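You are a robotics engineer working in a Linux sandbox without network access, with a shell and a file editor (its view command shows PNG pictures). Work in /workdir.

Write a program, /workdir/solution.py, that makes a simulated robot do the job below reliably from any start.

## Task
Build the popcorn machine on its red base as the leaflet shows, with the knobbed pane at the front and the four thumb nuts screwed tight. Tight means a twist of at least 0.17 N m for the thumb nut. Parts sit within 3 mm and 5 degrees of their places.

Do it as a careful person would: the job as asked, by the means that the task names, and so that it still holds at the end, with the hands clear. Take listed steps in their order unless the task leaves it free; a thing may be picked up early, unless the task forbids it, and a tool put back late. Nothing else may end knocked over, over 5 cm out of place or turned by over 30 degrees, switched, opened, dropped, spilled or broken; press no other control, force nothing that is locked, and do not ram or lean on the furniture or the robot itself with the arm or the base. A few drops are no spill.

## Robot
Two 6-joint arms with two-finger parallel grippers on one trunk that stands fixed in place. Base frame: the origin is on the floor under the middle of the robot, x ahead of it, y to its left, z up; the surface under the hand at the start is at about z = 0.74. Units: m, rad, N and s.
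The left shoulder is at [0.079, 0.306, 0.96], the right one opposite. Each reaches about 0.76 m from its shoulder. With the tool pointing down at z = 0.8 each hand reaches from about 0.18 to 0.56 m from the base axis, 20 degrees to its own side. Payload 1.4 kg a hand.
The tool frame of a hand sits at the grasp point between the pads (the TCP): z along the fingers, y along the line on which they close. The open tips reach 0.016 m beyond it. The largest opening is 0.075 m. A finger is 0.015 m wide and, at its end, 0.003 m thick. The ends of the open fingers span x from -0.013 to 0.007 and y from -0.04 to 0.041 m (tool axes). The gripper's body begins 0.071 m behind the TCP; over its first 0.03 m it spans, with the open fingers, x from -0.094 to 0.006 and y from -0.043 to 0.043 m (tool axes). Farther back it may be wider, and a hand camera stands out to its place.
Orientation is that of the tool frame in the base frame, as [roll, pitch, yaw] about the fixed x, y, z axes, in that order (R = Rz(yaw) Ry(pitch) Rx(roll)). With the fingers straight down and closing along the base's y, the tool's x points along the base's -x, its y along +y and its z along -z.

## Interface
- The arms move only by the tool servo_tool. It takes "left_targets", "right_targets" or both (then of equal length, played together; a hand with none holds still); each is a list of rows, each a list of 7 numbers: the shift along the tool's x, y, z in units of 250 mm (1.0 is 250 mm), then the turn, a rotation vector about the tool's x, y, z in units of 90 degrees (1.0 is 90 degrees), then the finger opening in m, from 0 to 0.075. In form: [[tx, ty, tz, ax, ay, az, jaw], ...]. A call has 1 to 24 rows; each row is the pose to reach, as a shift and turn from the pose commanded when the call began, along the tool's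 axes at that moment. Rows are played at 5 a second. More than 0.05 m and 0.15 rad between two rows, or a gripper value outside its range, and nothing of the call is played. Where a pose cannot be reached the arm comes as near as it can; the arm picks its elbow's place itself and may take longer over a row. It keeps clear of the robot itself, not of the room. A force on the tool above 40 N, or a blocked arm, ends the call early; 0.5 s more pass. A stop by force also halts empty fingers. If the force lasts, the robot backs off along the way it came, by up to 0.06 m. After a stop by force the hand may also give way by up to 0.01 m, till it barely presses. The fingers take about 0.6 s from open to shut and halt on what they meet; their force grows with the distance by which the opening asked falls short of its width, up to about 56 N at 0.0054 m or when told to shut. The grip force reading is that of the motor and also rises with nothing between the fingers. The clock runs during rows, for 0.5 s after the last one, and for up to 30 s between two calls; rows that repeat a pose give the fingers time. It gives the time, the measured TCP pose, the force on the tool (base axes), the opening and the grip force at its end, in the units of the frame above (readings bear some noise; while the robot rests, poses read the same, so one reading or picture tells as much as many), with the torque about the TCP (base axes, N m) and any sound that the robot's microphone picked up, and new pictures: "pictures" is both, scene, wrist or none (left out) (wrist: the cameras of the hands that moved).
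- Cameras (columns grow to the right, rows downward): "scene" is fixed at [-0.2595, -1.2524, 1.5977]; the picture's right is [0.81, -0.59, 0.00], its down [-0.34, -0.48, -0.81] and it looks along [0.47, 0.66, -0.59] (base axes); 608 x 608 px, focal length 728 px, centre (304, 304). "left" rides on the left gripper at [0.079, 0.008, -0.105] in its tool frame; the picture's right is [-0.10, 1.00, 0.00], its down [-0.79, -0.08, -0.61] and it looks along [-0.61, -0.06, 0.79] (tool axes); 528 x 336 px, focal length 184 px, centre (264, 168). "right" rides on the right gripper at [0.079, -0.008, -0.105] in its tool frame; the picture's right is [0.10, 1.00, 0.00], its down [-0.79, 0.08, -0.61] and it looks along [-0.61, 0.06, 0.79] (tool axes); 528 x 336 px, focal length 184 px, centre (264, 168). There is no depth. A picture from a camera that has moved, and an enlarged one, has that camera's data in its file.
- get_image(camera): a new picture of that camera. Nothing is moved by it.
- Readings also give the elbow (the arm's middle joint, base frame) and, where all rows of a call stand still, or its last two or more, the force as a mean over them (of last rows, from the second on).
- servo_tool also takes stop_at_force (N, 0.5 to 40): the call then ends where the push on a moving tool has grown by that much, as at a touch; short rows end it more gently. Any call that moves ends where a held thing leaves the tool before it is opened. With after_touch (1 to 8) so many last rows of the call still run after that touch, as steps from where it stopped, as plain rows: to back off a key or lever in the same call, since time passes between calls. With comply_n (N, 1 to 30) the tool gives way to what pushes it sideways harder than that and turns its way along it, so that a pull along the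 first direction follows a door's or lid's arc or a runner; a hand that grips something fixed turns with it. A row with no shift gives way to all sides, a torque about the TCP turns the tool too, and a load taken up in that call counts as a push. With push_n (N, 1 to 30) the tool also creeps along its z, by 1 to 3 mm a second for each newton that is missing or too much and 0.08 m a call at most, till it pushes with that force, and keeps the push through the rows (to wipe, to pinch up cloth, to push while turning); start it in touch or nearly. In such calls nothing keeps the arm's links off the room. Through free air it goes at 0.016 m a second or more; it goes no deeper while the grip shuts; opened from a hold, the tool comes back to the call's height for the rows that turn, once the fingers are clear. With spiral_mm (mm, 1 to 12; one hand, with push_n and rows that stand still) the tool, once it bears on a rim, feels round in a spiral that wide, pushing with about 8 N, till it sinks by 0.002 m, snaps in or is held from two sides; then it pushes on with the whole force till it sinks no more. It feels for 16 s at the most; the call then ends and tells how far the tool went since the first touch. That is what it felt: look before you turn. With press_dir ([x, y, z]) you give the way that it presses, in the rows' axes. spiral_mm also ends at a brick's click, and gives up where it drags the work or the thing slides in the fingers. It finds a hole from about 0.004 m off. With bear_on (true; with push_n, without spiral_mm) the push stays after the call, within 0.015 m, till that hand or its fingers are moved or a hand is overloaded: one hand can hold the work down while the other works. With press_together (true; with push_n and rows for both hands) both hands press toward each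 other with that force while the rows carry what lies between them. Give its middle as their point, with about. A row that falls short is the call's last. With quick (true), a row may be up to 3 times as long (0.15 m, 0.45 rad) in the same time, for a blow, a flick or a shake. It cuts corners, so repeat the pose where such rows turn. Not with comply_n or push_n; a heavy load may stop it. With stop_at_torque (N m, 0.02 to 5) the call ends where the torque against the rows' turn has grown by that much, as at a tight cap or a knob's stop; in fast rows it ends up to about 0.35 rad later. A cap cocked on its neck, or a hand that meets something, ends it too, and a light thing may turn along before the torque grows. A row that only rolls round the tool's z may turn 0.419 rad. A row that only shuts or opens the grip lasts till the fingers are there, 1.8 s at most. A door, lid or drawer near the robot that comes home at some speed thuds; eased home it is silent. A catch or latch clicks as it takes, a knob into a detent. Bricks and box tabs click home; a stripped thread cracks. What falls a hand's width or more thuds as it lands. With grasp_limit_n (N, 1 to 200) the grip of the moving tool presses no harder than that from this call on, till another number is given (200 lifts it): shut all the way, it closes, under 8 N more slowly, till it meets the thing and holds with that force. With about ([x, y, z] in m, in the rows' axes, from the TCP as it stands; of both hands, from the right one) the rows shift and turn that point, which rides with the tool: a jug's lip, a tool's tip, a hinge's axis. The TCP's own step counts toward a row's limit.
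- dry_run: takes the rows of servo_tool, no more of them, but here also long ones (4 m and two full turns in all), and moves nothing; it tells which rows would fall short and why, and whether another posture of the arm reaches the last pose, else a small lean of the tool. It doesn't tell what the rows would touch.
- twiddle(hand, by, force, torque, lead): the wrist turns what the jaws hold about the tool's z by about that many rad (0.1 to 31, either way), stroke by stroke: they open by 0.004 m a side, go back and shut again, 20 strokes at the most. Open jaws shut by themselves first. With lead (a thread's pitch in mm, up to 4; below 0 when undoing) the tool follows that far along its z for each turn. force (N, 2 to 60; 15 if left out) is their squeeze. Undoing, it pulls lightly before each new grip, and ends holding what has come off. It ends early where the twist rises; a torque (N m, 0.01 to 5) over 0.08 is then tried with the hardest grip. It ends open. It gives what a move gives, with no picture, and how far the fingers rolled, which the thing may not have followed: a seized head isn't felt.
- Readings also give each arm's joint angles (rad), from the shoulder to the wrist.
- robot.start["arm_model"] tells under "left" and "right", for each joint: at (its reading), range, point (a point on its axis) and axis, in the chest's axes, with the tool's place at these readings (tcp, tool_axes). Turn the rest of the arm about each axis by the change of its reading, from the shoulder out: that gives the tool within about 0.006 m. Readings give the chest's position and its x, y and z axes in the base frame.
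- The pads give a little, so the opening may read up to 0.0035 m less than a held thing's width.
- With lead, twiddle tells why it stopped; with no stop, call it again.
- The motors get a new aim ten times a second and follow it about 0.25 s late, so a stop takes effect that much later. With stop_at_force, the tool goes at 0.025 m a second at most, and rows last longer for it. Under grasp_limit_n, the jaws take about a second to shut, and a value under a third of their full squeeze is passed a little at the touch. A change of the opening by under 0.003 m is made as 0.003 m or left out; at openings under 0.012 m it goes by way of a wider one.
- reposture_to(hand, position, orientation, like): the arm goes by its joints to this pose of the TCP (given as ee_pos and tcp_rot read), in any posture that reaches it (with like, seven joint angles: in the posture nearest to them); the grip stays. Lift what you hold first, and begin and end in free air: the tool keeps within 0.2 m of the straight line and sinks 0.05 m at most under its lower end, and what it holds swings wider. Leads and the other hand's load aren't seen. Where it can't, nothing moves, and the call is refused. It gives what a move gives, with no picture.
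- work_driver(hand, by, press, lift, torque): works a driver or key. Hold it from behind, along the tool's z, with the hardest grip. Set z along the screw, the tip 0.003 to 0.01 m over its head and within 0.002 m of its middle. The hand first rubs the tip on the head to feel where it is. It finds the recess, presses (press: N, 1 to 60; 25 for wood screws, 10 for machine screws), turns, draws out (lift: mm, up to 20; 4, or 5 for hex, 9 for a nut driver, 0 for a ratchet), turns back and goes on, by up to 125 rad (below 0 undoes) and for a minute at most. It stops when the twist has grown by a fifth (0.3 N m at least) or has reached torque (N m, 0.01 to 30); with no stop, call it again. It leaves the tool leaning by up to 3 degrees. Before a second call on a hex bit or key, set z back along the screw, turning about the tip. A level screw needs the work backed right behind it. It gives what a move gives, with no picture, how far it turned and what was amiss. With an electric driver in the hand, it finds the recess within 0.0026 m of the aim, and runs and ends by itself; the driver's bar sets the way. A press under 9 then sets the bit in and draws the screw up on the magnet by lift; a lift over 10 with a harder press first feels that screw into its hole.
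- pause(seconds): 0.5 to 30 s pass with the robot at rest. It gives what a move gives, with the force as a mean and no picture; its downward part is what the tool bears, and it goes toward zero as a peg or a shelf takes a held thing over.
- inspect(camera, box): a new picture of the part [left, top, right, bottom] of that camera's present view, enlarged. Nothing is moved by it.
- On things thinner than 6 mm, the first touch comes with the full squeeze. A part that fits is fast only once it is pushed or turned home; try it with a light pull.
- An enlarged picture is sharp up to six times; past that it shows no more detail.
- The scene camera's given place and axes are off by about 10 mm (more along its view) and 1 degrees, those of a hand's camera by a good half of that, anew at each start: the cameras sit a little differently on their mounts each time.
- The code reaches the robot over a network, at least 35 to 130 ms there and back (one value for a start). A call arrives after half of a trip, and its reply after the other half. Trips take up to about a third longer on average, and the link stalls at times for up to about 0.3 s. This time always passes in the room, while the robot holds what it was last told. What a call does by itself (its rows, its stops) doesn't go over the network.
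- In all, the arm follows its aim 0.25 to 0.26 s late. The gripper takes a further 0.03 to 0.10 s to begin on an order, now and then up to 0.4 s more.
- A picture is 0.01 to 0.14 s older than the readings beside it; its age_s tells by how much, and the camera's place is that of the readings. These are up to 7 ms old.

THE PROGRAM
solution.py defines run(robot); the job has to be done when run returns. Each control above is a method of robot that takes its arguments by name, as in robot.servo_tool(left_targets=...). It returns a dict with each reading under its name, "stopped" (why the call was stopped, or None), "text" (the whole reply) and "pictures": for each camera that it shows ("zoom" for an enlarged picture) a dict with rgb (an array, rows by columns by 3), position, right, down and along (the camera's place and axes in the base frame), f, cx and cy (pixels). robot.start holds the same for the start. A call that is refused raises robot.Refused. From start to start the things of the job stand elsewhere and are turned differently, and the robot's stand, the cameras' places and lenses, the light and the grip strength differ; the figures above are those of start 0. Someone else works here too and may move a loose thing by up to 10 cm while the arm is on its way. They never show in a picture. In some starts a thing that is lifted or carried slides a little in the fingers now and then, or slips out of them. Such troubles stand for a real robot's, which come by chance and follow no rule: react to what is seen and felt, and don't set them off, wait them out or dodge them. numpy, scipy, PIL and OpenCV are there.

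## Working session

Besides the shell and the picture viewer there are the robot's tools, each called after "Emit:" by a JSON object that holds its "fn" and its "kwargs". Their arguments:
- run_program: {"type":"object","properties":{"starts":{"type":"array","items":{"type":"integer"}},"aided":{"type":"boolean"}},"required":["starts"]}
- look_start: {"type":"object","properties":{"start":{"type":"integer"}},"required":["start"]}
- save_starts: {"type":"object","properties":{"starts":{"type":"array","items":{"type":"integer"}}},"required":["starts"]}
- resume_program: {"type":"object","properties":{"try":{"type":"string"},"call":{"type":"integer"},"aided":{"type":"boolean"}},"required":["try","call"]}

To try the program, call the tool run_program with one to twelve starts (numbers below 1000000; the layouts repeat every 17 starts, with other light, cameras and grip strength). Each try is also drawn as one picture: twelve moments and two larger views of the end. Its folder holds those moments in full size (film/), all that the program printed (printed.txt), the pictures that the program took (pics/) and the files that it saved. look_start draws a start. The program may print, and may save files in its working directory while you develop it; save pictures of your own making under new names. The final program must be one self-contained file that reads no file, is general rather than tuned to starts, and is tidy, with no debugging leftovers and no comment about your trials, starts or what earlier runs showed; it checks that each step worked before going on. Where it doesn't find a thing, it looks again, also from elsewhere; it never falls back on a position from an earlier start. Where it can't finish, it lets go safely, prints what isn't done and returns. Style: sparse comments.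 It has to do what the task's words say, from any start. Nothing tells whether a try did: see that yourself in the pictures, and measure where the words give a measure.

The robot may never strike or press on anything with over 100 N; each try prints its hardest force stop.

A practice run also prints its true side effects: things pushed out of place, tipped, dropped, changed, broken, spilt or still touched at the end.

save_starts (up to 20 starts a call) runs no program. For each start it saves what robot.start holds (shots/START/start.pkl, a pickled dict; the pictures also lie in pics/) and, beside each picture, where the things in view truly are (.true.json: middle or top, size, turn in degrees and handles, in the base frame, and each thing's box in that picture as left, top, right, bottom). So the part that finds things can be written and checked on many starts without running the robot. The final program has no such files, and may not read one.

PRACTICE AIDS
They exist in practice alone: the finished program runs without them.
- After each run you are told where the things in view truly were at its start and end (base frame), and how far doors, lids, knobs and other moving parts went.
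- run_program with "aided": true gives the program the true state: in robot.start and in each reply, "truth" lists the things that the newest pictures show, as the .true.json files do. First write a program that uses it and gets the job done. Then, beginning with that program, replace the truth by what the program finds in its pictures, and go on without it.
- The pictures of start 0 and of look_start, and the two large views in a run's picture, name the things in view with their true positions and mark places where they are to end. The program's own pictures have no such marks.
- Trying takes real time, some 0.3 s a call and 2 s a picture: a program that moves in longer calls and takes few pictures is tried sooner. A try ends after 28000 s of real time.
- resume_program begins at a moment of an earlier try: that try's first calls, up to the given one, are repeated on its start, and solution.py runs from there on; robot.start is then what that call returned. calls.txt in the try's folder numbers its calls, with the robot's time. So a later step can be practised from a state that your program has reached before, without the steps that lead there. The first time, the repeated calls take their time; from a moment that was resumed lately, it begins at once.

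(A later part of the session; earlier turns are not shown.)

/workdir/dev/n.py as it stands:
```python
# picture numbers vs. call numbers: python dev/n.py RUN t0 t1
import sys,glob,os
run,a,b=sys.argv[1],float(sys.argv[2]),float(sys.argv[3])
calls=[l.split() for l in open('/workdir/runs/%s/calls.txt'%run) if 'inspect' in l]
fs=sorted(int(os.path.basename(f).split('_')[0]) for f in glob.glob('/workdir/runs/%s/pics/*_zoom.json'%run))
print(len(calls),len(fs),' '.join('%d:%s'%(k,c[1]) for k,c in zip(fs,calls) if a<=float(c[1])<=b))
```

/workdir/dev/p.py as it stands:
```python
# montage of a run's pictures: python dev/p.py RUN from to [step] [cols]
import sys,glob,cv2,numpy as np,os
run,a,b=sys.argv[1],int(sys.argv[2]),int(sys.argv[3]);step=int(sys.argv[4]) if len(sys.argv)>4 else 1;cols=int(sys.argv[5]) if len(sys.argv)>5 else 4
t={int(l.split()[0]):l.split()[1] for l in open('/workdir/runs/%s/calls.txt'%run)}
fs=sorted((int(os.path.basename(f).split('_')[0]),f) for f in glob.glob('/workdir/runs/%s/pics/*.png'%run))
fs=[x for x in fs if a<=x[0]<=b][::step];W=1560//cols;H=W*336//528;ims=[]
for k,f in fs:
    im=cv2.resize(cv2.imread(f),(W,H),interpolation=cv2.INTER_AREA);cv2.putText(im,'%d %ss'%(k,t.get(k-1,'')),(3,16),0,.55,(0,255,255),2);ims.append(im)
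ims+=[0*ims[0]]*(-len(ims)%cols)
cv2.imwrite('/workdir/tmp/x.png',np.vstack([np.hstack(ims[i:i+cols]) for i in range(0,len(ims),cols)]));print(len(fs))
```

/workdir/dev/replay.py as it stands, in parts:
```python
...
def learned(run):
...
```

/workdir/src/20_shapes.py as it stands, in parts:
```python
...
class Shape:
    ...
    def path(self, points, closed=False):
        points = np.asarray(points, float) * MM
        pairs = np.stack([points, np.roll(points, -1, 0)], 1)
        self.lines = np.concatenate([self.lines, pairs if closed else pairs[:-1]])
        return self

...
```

```bash
cd /workdir && (python -c "
import sys; sys.path.insert(0,'dev')
from replay import *
learned('046_start131')" > tmp/l131.txt 2>&1 &) ; (python -c "
import sys; sys.path.insert(0,'dev')
from replay import *
learned('046_start132')" > tmp/l132.txt 2>&1 &) ; cat dev/replay.py; cat dev/t95.py; sed -n 200,330p runs/046_start131/calls.txt | awk '{printf "%s:%s:%s ", $1,$2,substr($4,1,3)}'; python dev/n.py 046_start131 170 420
```

```text
# offline replay of a tidy run's pictures
exec(open('/workdir/dev/fake.py').read())
import json,os
np.set_printoptions(precision=1,suppress=True,linewidth=220)
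class Spy: n=0
VERB=[0];OVER=[]
def log(*a):
    if VERB[0]: print(*a)
def shot(*a): pass
def seen(views,T,prior,score):
    name=next((n for n,k in KINDS.items() if k.shape is views[0][0]),'frame')+'/'+views[0][1].arm.name[0]
    log('     fit',len(OVER),name,'%.2f'%score,'%.2f'%colour_match(views[0],T),diff(T,prior)*1000);OVER.append((name,views,T,prior,score))
def overlay(ks,cols=2,which=2):
    ims=[]
    for k in ks:
        for v in OVER[k][1]:
            im=draw(v,OVER[k][which])[::-1,::-1,::-1].copy();cv2.putText(im,'%d %s %.2f'%(k,OVER[k][0],OVER[k][4]),(3,16),0,.55,(0,255,255),2);ims.append(im)
    ims+=[0*ims[0]]*(-len(ims)%cols);cv2.imwrite('/workdir/tmp/x.png',np.vstack([np.hstack(ims[i:i+cols]) for i in range(0,len(ims),cols)]))
class Film:
    def __init__(s,run):
        s.files=sorted((int(os.path.basename(f).split('_')[0]),f) for f in glob.glob('/workdir/runs/%s/pics/*_zoom.json'%run));s.i=0
    def seek(s,k): s.i=next(i for i,(n,_) in enumerate(s.files) if n>=k)
    def data(s,i):
        f=s.files[i][1];d=json.load(open(f));d['rgb']=cv2.imread(f[:-4]+'png')[...,::-1].copy();return d
    def pose(s,arm,i): return inverse(Arm.camera_of(json.load(open(s.files[i][1])))@inv(arm.given_mount),arm.side)[0]
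    def photo(s,arm):
        d=s.data(s.i);arm.q=s.pose(arm,s.i);s.i+=1;return Picture(d,arm)
def bind(job,film):
    for a in(job.left,job.right):
        a.photo=lambda box=None,a=a:film.photo(a)
        def grip(jaw,rows=4,a=a,**k): a.jaw=a.gap=jaw
        a.grip=grip
    def travel(arm,q): arm.q=q
    job.travel=travel
def learned(run):
    k=int(run.split('start')[-1]);f='/workdir/tmp/cal_%s.pkl'%run;film=Film(run)
    start=pickle.load(open('/workdir/shots/%d/start.pkl'%k,'rb'));job=Job(types.SimpleNamespace(start=start,Refused=KeyError))
    if os.path.exists(f):
        arms,things,rest=pickle.load(open(f,'rb'));vars(job).update(rest)
        for a,d in zip((job.left,job.right),arms): vars(a).update(d)
        for n,T,sh in things:
            if sh is None: job.add(n,T)
            else: S=Shape();vars(S).update(sh);job.things.append(Thing(n,S,T))
        job.base=job.named('base')[0];bind(job,film)
    else:
        bind(job,film);job.learn()
        pickle.dump(([{k:getattr(a,k) for k in('offset','mount','give','shift','grey')} for a in(job.left,job.right)],[(t.name,t.local,None if t.kind else vars(t.shape)) for t in job.things],dict(table=job.table,table_edge=job.table_edge,table_side=job.table_side)),open(f,'wb'))
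    return job,film
exec(open('/workdir/dev/replay.py').read())
def build(run,base,yaw,upto):
    job,film=learned(run);B=upright((*base,job.table+BASE_TOP),np.radians(yaw));job.base.put(B)
    steps=[('pan',(0,0,-4),0),('heater',(0,0,-.8),0),('pot',(0,0,20.5),0),('stirrer',(0,0,24.6),0),('lid',(0,0,64.5),0)]+[('post',(*a,-27),0) for a in SOCKETS]+[('narrow pane',(w*80,0,0),PI/2) for w in(1,-1)]+[('wide pane',(0,65,0),0),('knobbed pane',(0,-65,0),0),('roof',(0,0,130),0)]+[('nut',(*a,138),0) for a in SOCKETS]+[('cup',(0,36,119.7),0)]
    for n,at,y in steps[:upto]:
        t=next(t for t in job.named(n) if not t.fitted);t.carrier=job.base;t.local=t.goal=upright(np.array(at)*MM,y);t.fitted=True
    return job,film
def hold(job,th,T):
    a=job.right;g=inv(T)@a.pose();th.grip=th.kind.grips[norm(diff(th.kind.grips,g)*(1,1,1,.1,.1,.1),axis=1).argmin()];th.carrier=a;th.local=inv(th.grip);a.held=th;a.gap=th.kind.width;a.jaw=0
    print('grip',th.grip[:3,3]*1000,np.degrees(np.arccos(-th.grip[2,2])),diff(g,th.grip)*1000)
def idx(film,k): return next(i for i,(n,_) in enumerate(film.files) if n==k)
if __name__=='__main__':
    job,film=build('043_start115',(.413,-.330),40,13);th=job.named('roof')[0];goal=up(.13);R,L=job.right,job.left
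    print('offset',R.offset*1000,R.give*1000,R.shift*1000,L.offset*1000,job.table)
    job.mates=job.named('post')
    R.q=film.pose(R,idx(film,1306));hold(job,th,job.base.pose()@up(.032)@goal)
    for k in(1302,1306,1311,1316,1330,1346,1350,1357,1362,1376,1382,1387,1400,1405,1412,1419,1433,1438,1443,1468,1486,1505,1524,1543,1563,1582):
        film.seek(k);R.q=film.pose(R,film.i)
        if k in(1302,1346) or k>1450: job.look(R,th);tag='look '
        else:
            L.q=film.pose(L,film.i+2);n=len(OVER);job.sight(th);tag='sight'
        print(k,tag,'at',diff(job.where(),goal)*1000,'hand',diff(inv(th.grip),th.local)*1000,'base',job.base.pose()[:3,3]*1000,'%.1f'%np.degrees(yaw_of(job.base.pose())),'q',np.degrees(R.q).round())
        if tag=='sight': print('       ',' '.join('%s %.2f'%(o[0][:4]+o[0][-1],o[4]) for o in OVER[n:]),'leans',[(job.lean(apply(m.goal,.174*Z))[:2]*1000).round(1).tolist() for m in job.mates])
200:266.5:ser 201:267.5:ser 202:267.6:ins 203:267.7:ins 204:269.4:ins 205:269.5:ins 206:274.0:ser 207:275.6:ser 208:277.0:ser 209:278.4:ser 210:279.8:ser 211:280.6:rep 212:286.0:ser 213:287.2:ser 214:289.7:ser 215:291.3:rep 216:296.6:ser 217:297.4:ser 218:297.5:ins 219:299.2:rep 220:300.4:ser 221:301.9:ser 222:303.4:ser 223:304.8:ser 224:305.6:rep 225:311.0:ser 226:311.8:ser 227:313.2:rep 228:318.6:ser 229:319.4:ser 230:319.5:ins 231:320.5:rep 232:325.9:ser 233:326.7:ser 234:328.1:ser 235:329.7:rep 236:335.3:ser 237:336.1:ser 238:336.2:ins 239:336.2:ins 240:337.7:ins 241:337.8:ins 242:340.3:rep 243:341.5:ser 244:342.3:rep 245:347.7:ser 246:348.6:ser 247:350.0:rep 248:355.4:ser 249:356.2:ser 250:356.3:ins 251:357.3:rep 252:362.9:ser 253:363.7:ser 254:364.5:rep 255:365.7:ser 256:367.2:rep 257:372.8:ser 258:373.9:ser 259:374.0:ins 260:374.1:ins 261:375.5:ins 262:375.6:ins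 263:378.1:rep 264:379.3:ser 265:380.1:rep 266:385.5:ser 267:386.7:ser 268:388.0:rep 269:393.4:ser 270:394.2:ser 271:394.2:ins 272:395.3:rep 273:400.7:ser 274:401.4:ser 275:402.3:rep 276:403.4:ser 277:405.0:rep 278:410.4:ser 279:411.8:ser 280:411.9:ins 281:412.0:ins 282:413.2:ins 283:413.3:ins 284:415.6:rep 285:416.8:ser 286:417.7:rep 287:423.1:ser 288:424.1:ser 289:425.6:rep 290:431.0:ser 291:431.8:ser 292:431.9:ins 293:432.9:rep 294:438.3:ser 295:439.1:ser 296:439.9:rep 297:441.1:ser 298:442.6:rep 299:448.0:ser 300:449.0:ser 301:449.1:ins 302:449.2:ins 303:450.7:ins 304:450.8:ins 305:453.5:rep 306:454.7:ser 307:455.6:rep 308:461.0:ser 309:461.9:ser 310:463.4:rep 311:468.9:ser 312:468.9:ins 313:470.0:rep 314:475.4:ser 315:476.2:rep 316:477.4:ser 317:479.0:rep 318:484.4:ser 319:485.4:ser 320:485.5:ins 321:485.6:ins 322:487.1:ins 323:487.2:ins 324:489.7:rep 325:490.9:ser 326:491.7:rep 327:497.1:ser 328:498.1:ser 329:499.5:rep 330:505.0:ser 127 127 148:175.2 151:178.1 157:184.6 159:186.9 169:197.6 174:201.9 180:209.4 187:224.2 192:227.7 193:227.8 194:228.9 195:229.0 198:232.2 199:232.3 200:234.1 201:234.2 205:239.9 206:240.0 207:240.7 208:240.8 211:243.9 212:244.0 213:244.8 214:245.0 218:249.1 219:249.2 220:249.8 221:249.9 231:267.6 232:267.7 233:269.4 234:269.5 249:297.5 262:319.5 271:336.2 272:336.2 273:337.7 274:337.8 284:356.3 293:374.0 294:374.1 296:375.5 297:375.6 307:394.2 316:411.9 317:412.0 318:413.2 319:413.3
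```

```bash
cd /workdir && python dev/p.py 046_start131 148 274 1 5
```

```text
38
```

View /workdir/tmp/x.png

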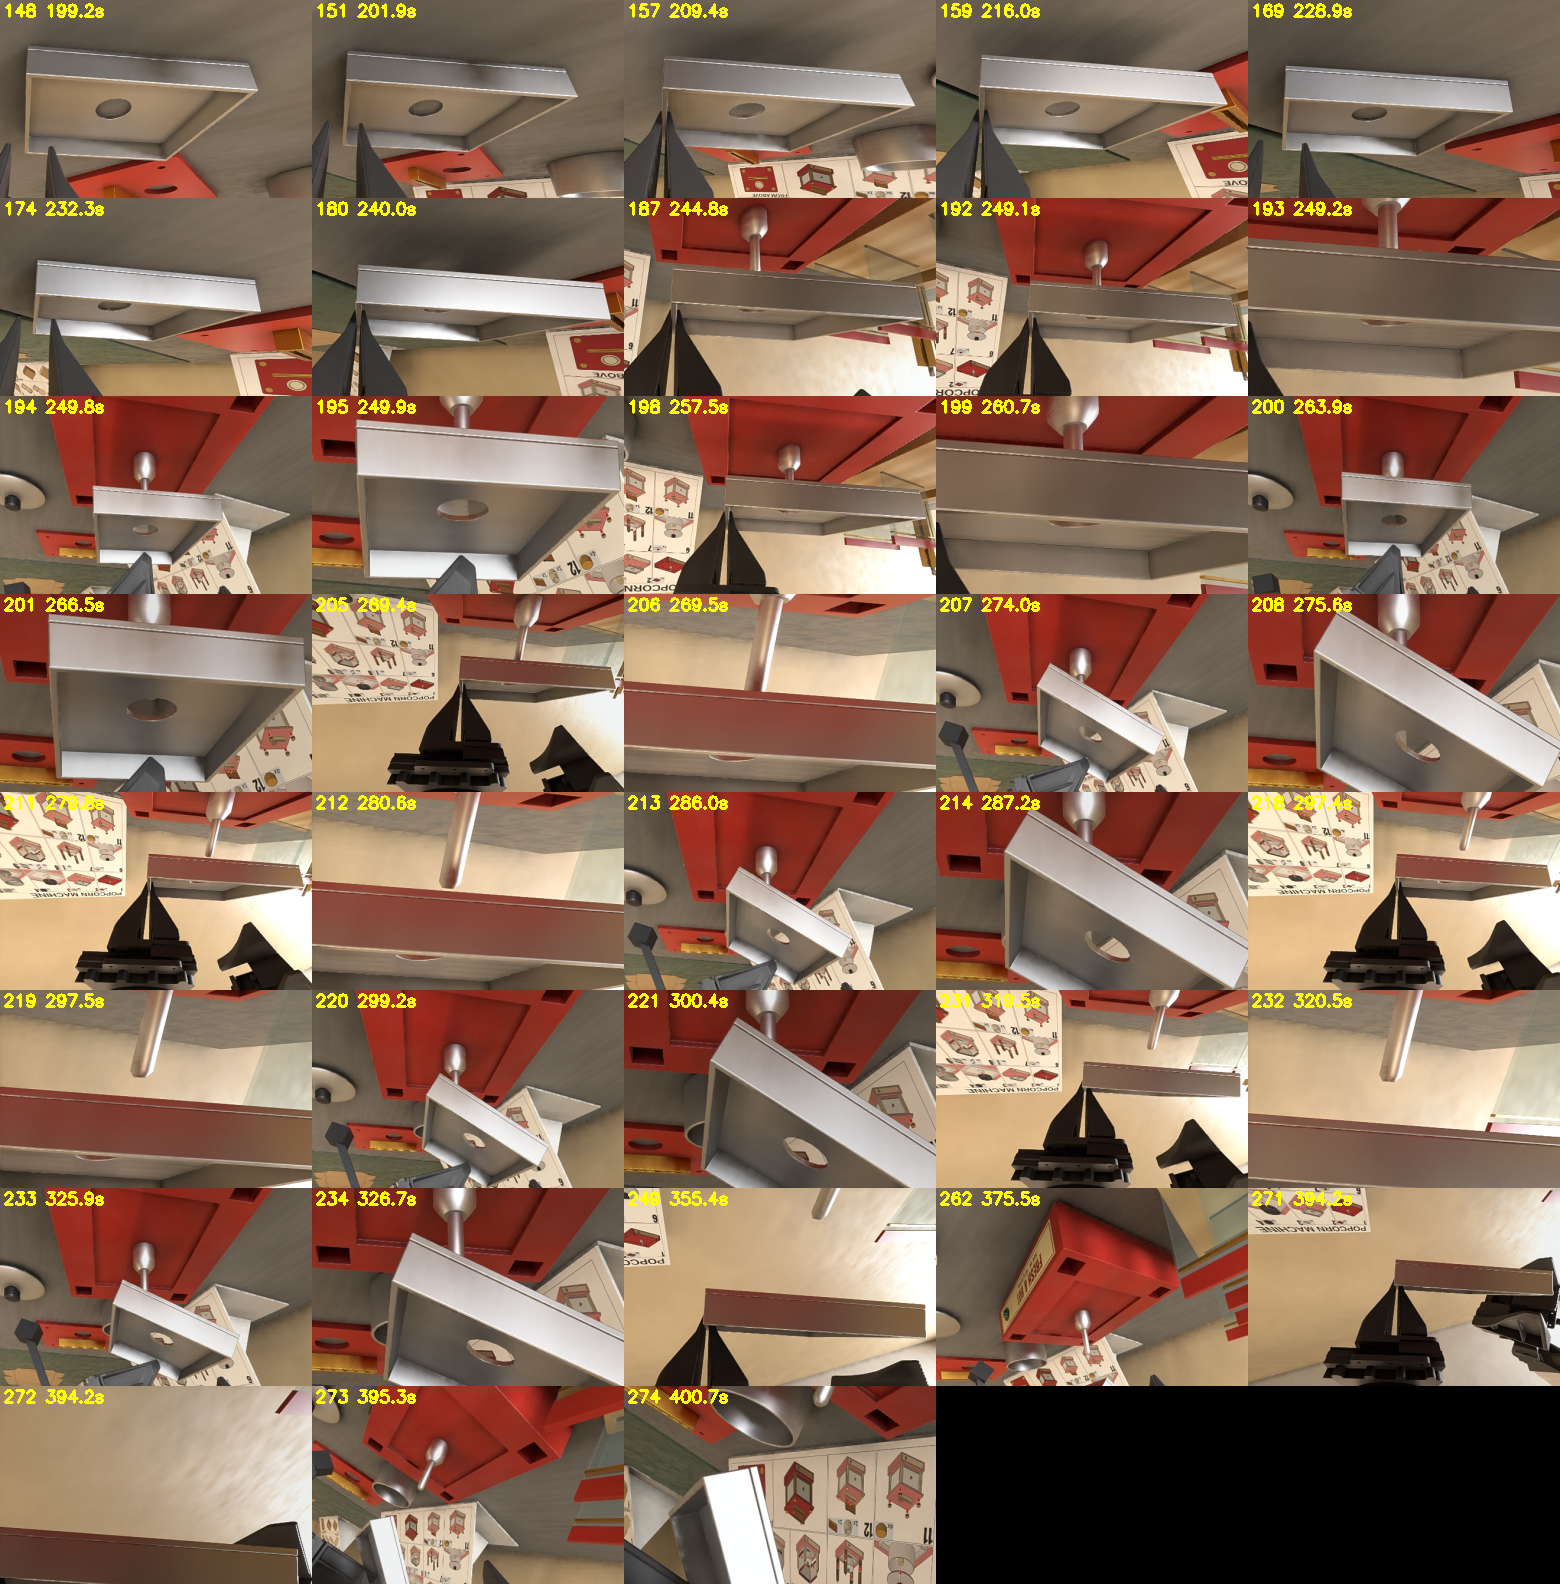

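```bash
cd /workdir && cat src/30_vision* src/64_kinds*; cat tmp/l131.txt; ls tmp/cal_046*
```

```text
# ---------------------------------------------------------------- pictures

def spread_of(shift, angle):
    """The covariance of a pose, from how far it may be shifted (mm) and turned (mrad) along each axis."""
    return np.diag(np.r_[np.ones(3) * shift, np.ones(3) * angle] * MM) ** 2


def unhidden(points, eye, screens):
    seen = np.ones(len(points), bool)
    for shape, T, grow in screens:
        back = inv(T)
        seen[seen] = ~shape.hides(apply(back, points[seen]), apply(back, eye), grow)
    return seen


def hand_screen(picture, grow=0.003):
    return [(hand_solids(picture.jaw), picture.tool, grow)]


class Picture:
    """A hand camera's picture, with what is known of the hand that took it."""

    def __init__(self, data, arm):
        self.rgb, self.f, self.arm = data['rgb'], data['f'], arm
        self.centre = np.array([data['cx'], data['cy']]) - 0.5
        self.size = np.array(self.rgb.shape[1::-1])
        self.q, self.jaw = arm.q.copy(), arm.gap
        self.smooth = cv2.GaussianBlur(self.rgb.astype(np.float32), (0, 0), 0.7)
        self.place()

    def place(self):
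        self.tool = self.arm.pose(self.q)
        self.T = self.tool @ self.arm.mount

    def project(self, points):
        local = apply(inv(self.T), points)
        return self.centre + self.f * local[..., :2] / np.maximum(local[..., 2:], MM)

    def shows(self, points, screens=()):
        pixels = self.project(points)
        seen = (pixels > 3).all(1) & (pixels < self.size - 4).all(1)
        seen[seen] = unhidden(points[seen], self.T[:3, 3], screens)
        return seen

    def sample(self, pixels):
        pixels = pixels.astype(np.float32)
        return cv2.remap(self.smooth, pixels[..., 0], pixels[..., 1], cv2.INTER_LINEAR, borderMode=cv2.BORDER_REPLICATE)


def edge_points(shape, T, picture, screens, spacing=5):
    """Visible points on the shape's edges: places, pixels and the edges' normals in the picture."""
    ends = apply(T, shape.segments(apply(inv(T), picture.T[:3, 3])))
    pixels = picture.project(ends)
    along = pixels[:, 1] - pixels[:, 0]
    ahead = (apply(inv(picture.T), ends)[..., 2] > 0.01).all(1)
    counts = np.minimum(norm(along, axis=1), 3000) * ahead / spacing
    total = np.r_[0, np.cumsum(counts)]
    marks = np.arange(0.5, total[-1])
    index = np.searchsorted(total, marks) - 1
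    share = ((marks - total[index]) / counts[index])[:, None]
    points = ends[index, 0] + share * (ends[index, 1] - ends[index, 0])
    seen = picture.shows(points, [(shape, T, -0.12 * MM), *screens])
    along = unit(along[index[seen]])
    return points[seen], picture.project(points[seen]), np.c_[-along[:, 1], along[:, 0]]


def edge_candidates(picture, pixels, normals, reach):
    """Offsets and strengths of the picture's edges across each model edge."""
    steps = np.arange(-reach - 1, reach + 2)
    across = pixels[:, None] + steps[:, None] * normals[:, None]
    along = np.c_[normals[:, 1], -normals[:, 0]][:, None]
    left, middle, right = (picture.sample(across + k * along) for k in (-1.5, 0, 1.5))
    profile = (left + middle + right) / 3
    slope = norm(profile[:, 2:] - profile[:, :-2], axis=2) / 2
    askew = (norm(right - left, axis=2)[:, 2:-2] / 3 / (slope[:, 1:-1] + 1)) ** 2
    before, here, after = slope[:, :-2], slope[:, 1:-1], slope[:, 2:]
    peaks = np.where((here > before) & (here >= after), here, 0)
    offsets = steps[2:-2] + 0.5 * (before - after) / np.minimum(before + after - 2 * here, -1e-6)
    best = np.argsort(-peaks, 1)[:, :6]
    peaks, offsets, askew = (np.take_along_axis(a, best, 1) for a in (peaks, offsets, askew))
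    return offsets.clip(-reach, reach), peaks ** 2 / (peaks ** 2 + 20) * (1 + peaks / 100) / (1 + 4 * askew)


def edge_jacobian(picture, T, points, normals):
    local = apply(inv(picture.T), points)
    depth = local[:, 2:]
    rate = np.c_[normals, -(normals * local[:, :2]).sum(1, keepdims=True) / depth] * picture.f / depth @ picture.T[:3, :3].T
    return np.c_[rate, np.cross(points - T[:3, 3], rate)]


def soft_match(misses, strengths, sigma):
    weights = strengths * np.exp(-0.5 * (misses / sigma) ** 2)
    total = weights.sum(1)
    return (weights * misses).sum(1) / (total + 1e-9), total / (total + 0.25) / (4 * max(sigma, 0.7) ** 2)


def refine(views, T, prior, spread, reaches=(12, 5, 3)):
    """Fit a pose to the edges in views of (shape, picture, screens); gives pose, score and the edges' normal equations."""
    stiffness = np.linalg.inv(spread)
    for reach in reaches:
        found = []
        for shape, picture, screens in views:
            points, pixels, normals = edge_points(shape, T, picture, screens)
            if len(points):
                found.append((edge_jacobian(picture, T, points, normals), *edge_candidates(picture, pixels, normals, reach + 2)))
        if not found:
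            return T, 0.0, np.zeros((6, 6)), np.zeros(6)
        J, offsets, strengths = map(np.concatenate, zip(*found))
        step, home = np.zeros(6), diff(prior, T)
        for sigma in np.geomspace(reach / 2, max(reach / 6, 0.6), 8):
            miss, weight = soft_match(offsets - (J @ step)[:, None], strengths, sigma)
            weight *= min(1, 80 / len(weight))
            information = J.T @ (J * weight[:, None])
            step += np.linalg.solve(information + stiffness, J.T @ (weight * miss) + stiffness @ (home - step))
        T = nudge(T, step)
    hits = (strengths.clip(0, 1) * np.exp(-0.5 * ((offsets - (J @ step)[:, None]) / 0.8) ** 2)).max(1)
    # Each degree of freedom counts alike in the score, however few edges pin it down.
    share = np.linalg.det(np.linalg.solve(J.T @ J + 2 * stiffness, J.T @ (J * hits[:, None]) + 2 * stiffness * hits.mean()))
    return T, abs(share) ** (1 / 6) * len(hits) / (len(hits) + 5), information, stiffness @ diff(T, prior)


def edge_field(image, blur):
    """Edge directions as doubled angles, nearly free of contrast."""
    gx, gy = cv2.Sobel(image, -1, 1, 0) / 8, cv2.Sobel(image, -1, 0, 1) / 8
    xx, xy, yy = (gx * gx).sum(2), (gx * gy).sum(2), (gy * gy).sum(2)
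    return cv2.GaussianBlur(np.dstack([xx - yy, 2 * xy]) / (xx + yy + 60)[..., None], (0, 0), blur)


def doubled(normals):
    return np.c_[normals[:, 0] ** 2 - normals[:, 1] ** 2, 2 * normals[:, 0] * normals[:, 1]].astype(np.float32)


def peaks_of(response, count, window):
    response = response.astype(np.float32)
    rows, columns = np.nonzero(response == cv2.dilate(response, np.ones((window, window))))
    best = np.argsort(-response[rows, columns])[:count]
    return np.c_[columns[best], rows[best]]


def shifted(view, T, spread, reach, count=3):
    """Poses near T at which the shape's edges, slid across the picture, fit best."""
    shape, picture, screens = view
    points, pixels, normals = edge_points(shape, T, picture, screens)
    if len(points) < 8:
        return []
    field = np.pad(edge_field(picture.smooth, 2), ((reach, reach), (reach, reach), (0, 0)))
    side = 2 * reach + 1
    response = sum(field[v:v + side, u:u + side] @ n for (u, v), n in zip(pixels.round().astype(int), doubled(normals)))
    J = edge_jacobian(picture, T, points, normals)
    solve = np.linalg.solve(J.T @ J / len(J) + 4 * np.linalg.inv(spread), J.T @ normals / len(J))
    return [nudge(T, solve @ (peak - reach)) for peak in peaks_of(response, count, 7)]


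def merit(result, prior, spread):
    step = diff(result[0], prior)
    return result[1] - 0.004 * step @ np.linalg.solve(spread, step)


def fit(views, prior, spread, reach=40):
    starts = shifted(views[0], prior, spread, reach) + [prior]
    return max((refine(views, T, prior, spread) for T in starts), key=lambda result: merit(result, prior, spread))


def colour_scores(picture, pixels):
    """How much the pixels look like each of COLOURS, judged against the table's grey."""
    r, g, b = np.moveaxis(np.log(picture.sample(pixels) / picture.arm.grey + 0.03), -1, 0)

    def over(value, width=0.07):
        return 0.5 + 0.5 * np.tanh(value / width / 2)

    plain = over(0.3 - abs(r - g)) * over(0.38 - abs(g - b))
    return np.stack([over(r - g - 0.6), over(g - b - 0.5) * over(0.65 - r + g), over(-0.3 - np.maximum(r, g)),
                     over(g - 0.1) * over(0.3 - r + g) * over(0.6 - g + b), plain], -1)


def colour_match(view, T):
    shape, picture, screens = view
    points = apply(T, shape.spots[:, :3])
    seen = picture.shows(points, [(shape, T, -2.2 * MM), *screens])
    if not seen.any():
        return 0.5
    scores = colour_scores(picture, picture.project(points[seen])[None])[0]
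    kinds = shape.spots[seen, 3].astype(int)
    return np.mean([scores[kinds == kind, kind].mean() for kind in set(kinds)])


# ---------------------------------------------------------------- the parts and where to grip them

def degrees(first, last, step):
    return np.radians(np.arange(first, last + 1e-6, step))


def astride(top, heading, tilt):
    """Tool poses at the top of a round thing, drawn back as they lean so that the pads stay on it."""
    return tool(top - turn(2, heading) @ X * 0.013 * (tilt[:, None] - 0.2).clip(0), heading, tilt)


def round_grips(z, tilts):
    heading, tilt = grid(degrees(0, 345, 15), tilts)
    return astride(z * MM * Z, heading, tilt), 0.3 * abs(tilt - 0.15)


def flat_grips(points, tilts, headings=(0, PI)):
    index, heading, tilt = grid(range(len(points)), headings, tilts)
    points = np.array(points, float)[index.astype(int)]
    return tool(points[:, :3] * MM, heading, tilt), points[:, 3] + 0.3 * abs(tilt - 0.1)


def wall_grips(radius, z, angles, tilts, cost=0.0):
    poses, costs = flat_grips([(0, radius, z, cost)], tilts)
    return (upright((0, 0, 0), angles)[:, None] @ poses).reshape(-1, 4, 4), np.tile(costs, len(angles))


def joined(*families):
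    return tuple(np.concatenate(column) for column in zip(*families))


def toppled(shape, tilt):
    """The pose of a shape that has tipped by this angle and rests over the origin."""
    hull = shape.hull @ turn(0, tilt).T
    return pose(-np.r_[(hull.min(0) + hull.max(0))[:2] / 2, hull[:, 2].min()], turn(0, tilt))


class Kind:
    """A shape, its level that shows best from above, grips with their costs and the width they close on, and how it may fall."""

    def __init__(self, shape, level, width, grips, floor=0.0, squeeze=200, falls=()):
        self.shape, self.level, self.width, self.floor = shape, level * MM, width * MM, floor * MM
        self.falls = [toppled(shape, np.radians(tilt)) for tilt in falls]
        self.grips, self.costs = grips
        self.opening, self.least = min(self.width + 0.018, OPEN), max(self.width - 0.0065, 0.0008)
        self.squeeze, self.passable = squeeze, level > 60 and width < 5


def plate_grips(a, z, lower):
    """Grips on the top edge of an upright plate, and on its sides at these heights."""
    top = [(x, 0, z, abs(x) / 250) for x in np.linspace(12 - a / 2, a / 2 - 12, 7)]
    sides = [flat_grips([(x, 0, low, 0.4) for low in lower], degrees(45, 105, 15), [heading])
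             for x, heading in ((10 - a / 2, 0), (a / 2 - 10, PI))]
    return joined(flat_grips(top, degrees(-30, 70, 10)), *sides)


def pane_kind(a, knob=False):
    return Kind(pane_shape(a, knob), 129, 3, plate_grips(a, 119, (70, 95, 115)))


def socket_grips():
    walls = [([(i * 94.1, j * 65, -8, 0) for i, j in CORNERS], (-PI / 2, PI / 2)), ([(i * 80, j * 79.1, -8, 0) for i, j in CORNERS], (0, PI))]
    poses, costs = joined(*(flat_grips(points, degrees(14, 34, 10), headings) for points, headings in walls))
    return poses @ pose((-0.0005, 0, -0.016)), costs


def post_grips():
    """Grips across a standing post, and shallow ones, either way round, for a post that lies on the table."""
    headings = degrees(0, 270, 90)
    across, dear = flat_grips([(0, 0, z, 2.5) for z in range(40, 150, 15)], degrees(70, 130, 15), headings)
    shallow, costs = joined(flat_grips([(0, 0, z, 1.5) for z in (60, 80, 100, 120, 140)], degrees(40, 100, 10), headings),
                            flat_grips([(0, 0, z, 2.5) for z in (15, 35)], degrees(70, 130, 15), headings),
                            (across @ upright((0, 0, 0), PI), dear))
    return joined(flat_grips([(0, 0, z, abs(z - 130) / 500) for z in (70, 100, 130, 150)], degrees(-30, 100, 10), headings),
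                  (shallow @ pose(-0.0095 * Z), costs))


TILTS = degrees(-20, 50, 10)
KINDS = {
    'base': Kind(base_shape(), 50, 7.8, socket_grips(), floor=50),
    'pan': Kind(pan_shape(), 20, 3, joined(wall_grips(47.5, 22, np.array([0, PI]), TILTS),
                                           wall_grips(62.5, 22, np.array([1, 3]) * PI / 2, TILTS, 0.2))),
    'heater': Kind(heater_shape(), 22, 51, round_grips(20, TILTS), falls=[90]),
    'pot': Kind(pot_shape(), 48, 4, wall_grips(42.5, 48, degrees(0, 345, 15), TILTS)),
    'stirrer': Kind(stirrer_shape(), 8, 18, round_grips(29, TILTS), falls=[113]),
    'lid': Kind(lid_shape(), 7, 21, round_grips(31, TILTS)),
    'post': Kind(post_shape(), 157, 20, post_grips(), falls=[90]),
    'narrow pane': pane_kind(118),
    'wide pane': pane_kind(148),
    'knobbed pane': pane_kind(148, True),
    'roof': Kind(roof_shape(), 8, 16, flat_grips([(x, -10, 27, abs(x) / 100) for x in (-20, 0, 20)], TILTS)),
    'nut': Kind(nut_shape(), 14, 24.6, round_grips(19.5, TILTS), falls=[90, 180]),
    'cup': Kind(cup_shape(), 42, 40, round_grips(44, TILTS), squeeze=12, falls=[67, 107, 180]),
    'sign': Kind(sign_shape(), 62, 4, plate_grips(110, 56, [48])),
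}
RACKS = (
    ('pane rack', pane_rack(), 0.134, [('sign', (0, 0, 13)), ('knobbed pane', (0, 50, 5)), ('narrow pane', (0, 100, 5)),
                                       ('narrow pane', (0, 150, 5)), ('wide pane', (0, 200, 5))]),
    ('post rack', post_rack(), 0.163, [('post', (0, y, 6)) for y in (-90, -30, 30, 90)]),
)

ls: cannot access 'tmp/cal_046*': No such file or directory
```

```bash
cd /workdir && cat src/62_search* src/60_survey* src/50_world*
```

```text
# ---------------------------------------------------------------- finding things on the table

CELL = 0.0025
AREA = np.array([(0.16, -0.84), (0.86, 0.54)])
LYING = spread_of((10, 10, 1.5), (6, 6, 150))
TUMBLED = spread_of((10, 10, 2), (80, 80, 200))
ROUGH = spread_of((20, 20, 15), (40, 40, 150))
SQUAT = ('pan', 'heater', 'pot', 'stirrer', 'lid', 'roof')


def table_grey(pictures, table):
    points = grid(np.arange(0.3, 0.7, 0.01), np.arange(-0.6, 0.4, 0.01), [table]).T
    colours = np.concatenate([p.sample(p.project(points)[None])[0][p.shows(points, hand_screen(p))] for p in pictures])
    return np.median(colours[np.ptp(colours, axis=1) < 0.35 * colours.max(1)], 0)


class Survey:
    """Pictures of the table, seen as maps of edges and colours at any height."""

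    def __init__(self, world, pictures):
        self.world, self.pictures, self.maps = world, pictures, {}
        for picture in pictures:
            picture.place()
        self.cells = np.stack(np.meshgrid(*(np.arange(*span, CELL) for span in AREA.T), indexing='ij'), -1)

    def map(self, level):
        if level not in self.maps:
            points = np.dstack([self.cells, np.full(self.cells.shape[:2], self.world.table + level)])
            total, weights = np.zeros((*points.shape[:2], 2 + len(COLOURS))), 1e-6
            for picture in self.pictures:
                coarse = points[::4, ::4]
                seen = picture.shows(coarse.reshape(-1, 3), hand_screen(picture)).reshape(coarse.shape[:2])
                seen = cv2.resize(cv2.erode(np.uint8(seen), np.ones((2, 2))), points.shape[1::-1], interpolation=cv2.INTER_NEAREST)
                pixels = picture.project(points)
                weight = np.float32(seen / norm(points - picture.T[:3, 3], axis=-1) ** 4)[..., None]
                total = total + weight * np.dstack([edge_field(picture.sample(pixels), 1), colour_scores(picture, pixels)])
                weights = weights + weight
            self.maps[level] = np.float32(total / weights)
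        return self.maps[level]

    def propose(self, shape, level, count):
        """Upright poses at which the shape's edges and colours at that level fit the map best."""
        lines = shape.lines[(abs(shape.lines[..., 2] - level) < 0.0035).all(1)]
        lengths = norm(lines[:, 1] - lines[:, 0], axis=1)
        index = np.repeat(np.arange(len(lines)), 1 + (lengths / CELL).astype(int))
        share = (np.arange(len(index)) - np.searchsorted(index, index) + 0.5) / np.bincount(index)[index]
        points = lines[index, 0] + share[:, None] * (lines[index, 1] - lines[index, 0])
        spots = shape.spots[abs(shape.spots[:, 2] - level) < 0.022]
        radius = norm(np.r_[points, spots[:, :3]][:, :2], axis=1).max()
        half, layers = int(radius / CELL) + 2, self.map(level)
        best, best_yaw = np.full(layers.shape[:2], -1.0), np.zeros(layers.shape[:2])
        for yaw in np.arange(0, shape.period + 1e-6, min(0.2, 0.009 / radius)):
            R, kernel = turn(2, yaw), np.zeros((2 * half + 1, 2 * half + 1, layers.shape[2]), np.float32)
            along = unit(lines[index, 1] - lines[index, 0]) @ R.T
            i, j = (np.round((points @ R.T)[:, :2] / CELL).astype(int) + half).T
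            np.add.at(kernel[..., :2], (i, j), doubled(along * (1, -1, 0)) * 2 / len(points))
            i, j = (np.round((spots[:, :3] @ R.T)[:, :2] / CELL).astype(int) + half).T
            np.add.at(kernel, (i, j, 2 + spots[:, 3].astype(int)), 1 / len(spots))
            response = sum(cv2.filter2D(layers[..., k], -1, kernel[..., k], borderType=cv2.BORDER_CONSTANT)
                           for k in range(layers.shape[2]) if kernel[..., k].any())
            best_yaw[response > best] = yaw
            best = np.maximum(best, response)
        return [upright((*self.cells[i, j], self.world.table), best_yaw[i, j]) for j, i in peaks_of(best, count, 9)]

    def judge(self, shape, T, thing=None, spread=LYING, count=3):
        """The pose fitted in the pictures that show the place best, and how well it looks there."""
        points, ranked = apply(T, shape.hull[::max(1, len(shape.hull) // 40)]), []
        for picture in self.pictures:
            if picture.shows(points).mean() > 0.4:
                screens = hand_screen(picture) + self.world.screens(picture.arm, thing)
                ranked.append((picture.shows(points, screens).mean() ** 2 / norm(picture.T[:3, 3] - T[:3, 3]), picture, screens))
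        results = []
        for worth, picture, screens in sorted(ranked, key=lambda item: -item[0])[:count]:
            view = (shape, picture, screens)
            fitted, score = fit([view], T, spread, 50 if spread is ROUGH else 12)[:2]
            results.append((score * colour_match(view, fitted), worth, fitted))
        if not results:
            return 0.0, T
        score = np.average([r[0] for r in results], weights=[r[1] + 1e-6 for r in results])
        return score, max(results, key=lambda r: r[0] * r[1])[2]

    def vacant(self, T, height, others):
        """Whether none of the others stands at this place or fills it at this height."""
        return all(other.distance(apply(T, [height * Z]))[0] > 0.004 and norm((other.pose() - T)[:2, 3]) > 0.012 * bool(other.kind) for other in others)

    def find(self, kind, spread=LYING, thing=None, fall=None, hints=(), avoid=()):
        """The likeliest place where a thing of this kind stands, or lies after a fall, as (score, pose)."""
        found, rest = [], pose(kind.floor * Z) if fall is None else fall
        outline = Shape(2 * PI if abs(rest[2, 2]) < 0.9 else kind.shape.period).add(kind.shape, rest)
        long = fall is not None and kind.level > 0.1
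        turns = 1 if outline.period < 2 * PI else 2 if long or fall is None else 6
        others = [other for other in (*self.world.things, *avoid) if other is not thing]
        # A part that was dropped may have come to rest on a low one.
        lifts = (0, 0.004, 0.008) if thing and thing.name in SQUAT and fall is None else (0,)
        level = kind.level if fall is None else min(outline.hull[:, 2].max() - 0.003, 2 * kind.level)
        low = outline.hull[:, 2].min()
        for T in [*hints, *self.propose(outline, level, 30)]:
            lift = next((lift for lift in lifts if self.vacant(T, low + 0.008 + 0.02 * long + lift, others)), None)
            if len(found) < 5 * turns and lift is not None and (low < 0.01 or not self.vacant(T, low - 0.01, others)):
                found += [self.judge(kind.shape, T @ upright(lift * Z, 2 * PI * k / turns) @ rest, thing, spread) for k in range(turns)]
        return max(found, key=lambda r: r[0], default=(0.0, np.eye(4)))

    def locate(self, thing, avoid=()):
        """Where and how a thing most likely is, as (score, pose)."""
        found = [self.find(thing.kind, TUMBLED if thing.name in SQUAT else LYING, thing, avoid=avoid)]
        hints = upright((*found[0][1][:2, 3], self.world.table), np.array([0, PI / 6])) if thing.kind.level < 0.1 else ()
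        falls = thing.kind.falls + [pose(RACK_TOP * Z) @ fall for fall in thing.kind.falls if thing.name == 'post']
        found += [self.find(thing.kind, TUMBLED, thing, fall, hints, avoid) for fall in falls]
        if thing.lies():
            found.append(self.judge(thing.shape, thing.pose(), thing, TUMBLED))
        log('locate', thing.name, [(round(score, 2), diff(T, thing.pose())[:3] * 1000) for score, T in found])
        # A nut that is upside down shows all the edges of an upright one, and more.
        score, T = max(found, key=lambda r: r[0] * (1.2 if thing.name == 'nut' and r[1][2, 2] < -0.9 else 1))
        if thing.name in SQUAT and T[2, 2] > 0.95 and not self.world.touching(thing, T):
            T = self.judge(thing.shape, thing.standing(T, self.world.table), thing)[1]
        if thing.name == 'post' and T[2, 2] < 0.5:
            stud, ends = stud_shape(z=15.4, h=17), (T, T @ about(thing.kind.level / 2 * Z, PI * X))
            T = max(ends, key=lambda end: self.judge(stud, end @ pose(thing.kind.level * Z), thing, spread_of(1.5, 10))[0])
        return score, T
# ---------------------------------------------------------------- calibration

def whitener(covariance):
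    return np.linalg.inv(np.linalg.cholesky(covariance))


def find_mount(pictures):
    """The camera's place on the hand, from pictures of the shut and the open fingers."""
    for picture in pictures:
        picture.T = picture.arm.given_mount
    views = [(finger_edges(picture.jaw), picture, ()) for picture in pictures]
    T, score = fit(views, np.eye(4), spread_of(7, 12), 70)[:2]
    return inv(T) @ pictures[0].T, score


def solve_arms(arms, mounts, sightings, base, table):
    """Joint errors and camera mounts that make all sightings of the base agree; gives its pose and the misfits."""
    terms = []
    for picture, T, information in sightings:
        J = jacobian(picture.q, picture.arm.side)
        J[:, :3] += np.cross(J[:, 3:], T[:3, 3] - picture.tool[:3, 3])
        covariance = 1.5 * np.linalg.inv(information + np.eye(6) * 1e4) + J.T @ J * 0.001 ** 2 + np.eye(6) * 0.0001 ** 2
        terms.append((inv(picture.T) @ T, whitener(covariance)))
    seen, weights = map(np.array, zip(*terms))
    q = np.array([picture.q for picture, _, _ in sightings])
    owner = np.array([arms.index(picture.arm) for picture, _, _ in sightings])
    level = upright((*base[:2, 3], table + BASE_TOP), yaw_of(base))

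    def misfits(x):
        out = np.zeros((len(q), 6))
        for k, (arm, own) in enumerate(zip(arms, x[6:].reshape(len(arms), -1))):
            arm.offset, arm.mount, arm.give = own[:6], nudge(arm.given_mount, own[6:12]), GIVE + own[12:18]
            arm.shift = own[18:] + (forward(arm.first, arm.side) - forward(arm.first + arm.offset, arm.side))[:3, 3]
            mine = owner == k
            if mine.any():
                out[mine] = diff(arm.pose(q[mine]) @ arm.mount @ seen[mine], nudge(level, x[:6]))
        return (weights @ out[..., None])[..., 0]

    def residuals(x):
        out = misfits(x)
        out = [(out / np.sqrt(1 + (out ** 2).sum(1, keepdims=True) / 40)).ravel(), x / spread]
        for arm in arms:
            if arm in mounts:
                out.append(diff(inv(arm.mount @ inv(mounts[arm])), np.eye(4)) / ([0.0006, 0.0003, 0.0008] + [0.005, 0.004, 0.006]))
        return np.concatenate(out)

    each = np.r_[12, 10, 10, 45, 30, 45, [6] * 3, [10] * 3, 500 * GIVE + 0.01, 5, 5, 3] * MM
    spread = np.r_[0.1, 0.1, 0.002, 3e-4, 3e-4, 0.5, np.tile(each, len(arms))]
    x = least_squares(residuals, np.zeros(len(spread)), x_scale=spread, max_nfev=30).x
    return nudge(level, x[:6]), norm(misfits(x), axis=1)


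# ---------------------------------------------------------------- things and free paths

class Thing:
    """A part, whose pose is kept relative to what carries it: the table, a hand or the base."""

    def __init__(self, name, shape, T, carrier=None):
        self.name, self.shape, self.carrier, self.local = name, shape, carrier, T
        self.kind, self.grip, self.goal, self.home = None, None, T, T
        self.fitted = self.dropped = False
        self.turns = 0.0

    def pose(self):
        return self.local if self.carrier is None else self.carrier.pose() @ self.local

    def put(self, T, carrier=None):
        self.carrier, self.local = carrier, T if carrier is None else inv(carrier.pose()) @ T

    def lies(self):
        return (self.home if isinstance(self.carrier, Arm) else self.pose())[2, 2] < 0.6

    def foot(self):
        return self.shape.hull[self.shape.hull[:, 2] < 0.006]

    def standing(self, T, table):
        return upright((*T[:2, 3], table + self.kind.floor), yaw_of(T))

    def points(self, margin=0.0):
        return (apply(self.pose(), self.shape.hull)[:, None] + np.r_[np.eye(3), -np.eye(3)] * margin).reshape(-1, 3)

    def distance(self, points, T=None, within=0.1):
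        local = apply(inv(self.pose() if T is None else T), points.reshape(-1, 3))
        hull = self.shape.hull
        out = norm(np.maximum(np.maximum(hull.min(0) - local, local - hull.max(0)), 0), axis=1)
        near = out < within
        out[near] = np.maximum(self.shape.distance(local[near]), np.where(out[near] > 0, out[near], -1))
        return out.reshape(points.shape[:-1])


BODY = [Thing('crossbar', Shape().block(310, 860, 760, 852), np.eye(4)), Thing('mast', Shape().drum(70, 852, 70, 1600, (-40, 0)), np.eye(4))]
BODY += [Thing('shoulder', Shape().drum(110, 852, 110, 1010, (60, 300 * side)), np.eye(4)) for side in (-1, 1)]


class World:
    """Both arms and all known things; plans free paths among them."""

    def __init__(self, robot):
        self.left, self.right = Arm(robot, 'left'), Arm(robot, 'right')
        self.table, self.things, self.mates, self.doubt = 0.74, [], [], 0.0
        self.random = np.random.default_rng(0)

    def other(self, arm):
        return self.left if arm is self.right else self.right

    def clearance(self, arm, q, jaw, skip=(), load=None, partner=True, extra=()):
        """Least distance from the arm, and from a load (thing, pose in the tool), to everything else."""
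        q = np.atleast_2d(q)
        centres, radii = arm.balls(q, jaw)
        own = np.arange(len(radii)) >= len(radii) - len(ARM_BALLS)
        if load:
            points = apply(arm.pose(q) @ load[1], load[0].shape.hull)
            centres = np.concatenate([centres, points], 1)
            radii, own = np.r_[radii, np.zeros(points.shape[1])], np.r_[own, np.zeros(points.shape[1], bool)]
            skip = (*skip, load[0])
        least = (centres[..., 2] - radii).min(1) - self.table
        for part in BODY:
            least = np.minimum(least, (part.distance(centres[:, ~own]) - (radii + 0.012 * (radii != CAMERA * MM))[~own]).min(1))
        for thing in (*self.things, *extra):
            if thing not in skip:
                least = np.minimum(least, (thing.distance(centres) - radii).min(1))
        return np.minimum(least, self.apart(arm, centres, radii + 0.018 * own, self.other(arm).q) - 0.005) if partner else least

    def apart(self, arm, centres, radii, q):
        """How far sets of spheres are from the other arm at these joint angles."""
        other, least = self.other(arm), np.full(len(centres), 0.15)
        theirs, sizes = other.balls(q, other.gap)
        sizes[-len(ARM_BALLS):] += 0.018
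        near = norm(centres[:, ::4, None] - theirs[::4], axis=-1).min((1, 2)) < 0.3
        least[near] = (norm(centres[near, :, None] - theirs, axis=-1) - radii[:, None] - sizes).min((1, 2), initial=1)
        return least

    def route(self, arm, goal, margin=0.025):
        """Joint waypoints to the goal through free air, by growing a tree from either end."""
        load, jaw, draw = arm.held and (arm.held, arm.held.local), max(arm.gap, arm.jaw), self.random
        ends = np.array([arm.q, goal])
        at_ends, folded = self.clearance(arm, ends, jaw, load=load), max(foldback(ends, arm.side).max() + 0.1, 0)

        def span(a, b):
            return norm((a - b) * (0.45, 0.4, 0.35, 0.22, 0.18, 0.13), axis=-1)

        def advance(a, b):
            """The share of the way from a to b that is free."""
            shares = np.linspace(0, 1, 3 + int(span(a, b) / 0.012))
            for stride in (4, 1):
                q = a + shares[::stride, None] * (b - a)
                need = np.minimum(margin, (at_ends - 0.002 + 6 * margin * span(q[:, None], ends)).min(1))
                blocked = np.flatnonzero((self.clearance(arm, q, jaw, load=load) < need) | (foldback(q, arm.side) > folded))
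                shares = shares[:max(blocked[0] * stride - 1, 1)] if len(blocked) else shares
            return shares[-1]

        def grow(tree, target):
            path = min(tree, key=lambda path: span(path[-1], target))
            share = advance(path[-1], target)
            if share == 1 or share * span(path[-1], target) > 0.02:
                tree.append(path + [path[-1] + share * (target - path[-1])])
            return share == 1

        trees = [[arm.q]], [[goal]]
        if advance(*ends) == 1:
            return [goal]
        for k in range(160):
            mine, scatter = trees[k % 2], min(0.1 + k / 120, 0.6)
            if k % 4 < 2:
                lift, back = ((0, 0.05), (0.06, 0), (0.04, 0.04), (0.12, 0), (0, 0.1), (0.12, 0.05))[k // 4 % 6]
                T = arm.pose(mine[draw.integers(len(mine))][-1])
                target = arm.joints(pose(lift * Z) @ T @ pose(-back * Z))[0]
            else:
                target = arm.q + draw.random() * (goal - arm.q) + scatter * draw.normal((0, -1, 0, -1, 0, 0))
            grow(mine, target.clip(np.maximum(LOW + 0.06, (-9, -9, 0.5, -9, -9, -9)), HIGH - 0.06))
            if grow(trees[1 - k % 2], mine[-1][-1]):
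                rest, path = trees[0][-1] + trees[1][-1][-2::-1], []
                while len(rest) > 1:
                    rest = next((rest[j:] for j in range(len(rest) - 1, 1, -1) if advance(rest[0], rest[j]) == 1), rest[1:])
                    path.append(rest[0])
                return path
        if margin > 0.008:
            return self.route(arm, goal, margin / 2)
        raise Trouble('no free way for the %s arm' % arm.name)

    def travel(self, arm, goal):
        if not arm.glide(self.route(arm, goal), 0.7 if arm.held else 1.0):
            raise Trouble('the %s arm was stopped on its way' % arm.name)

    def screens(self, arm, *things):
        """What may hide these things from the arm's camera, apart from its own hand."""
        out = [(other.shape, other.pose(), 0.001) for other in self.things if other not in things and len(other.shape.lines)]
        return out + [(hand_solids(self.other(arm).gap), self.other(arm).pose(), 0.003)]

    def views(self, shape, pictures, *things):
        return [(shape, picture, hand_screen(picture, 0.0015) + self.screens(picture.arm, *things)) for picture in pictures]
```

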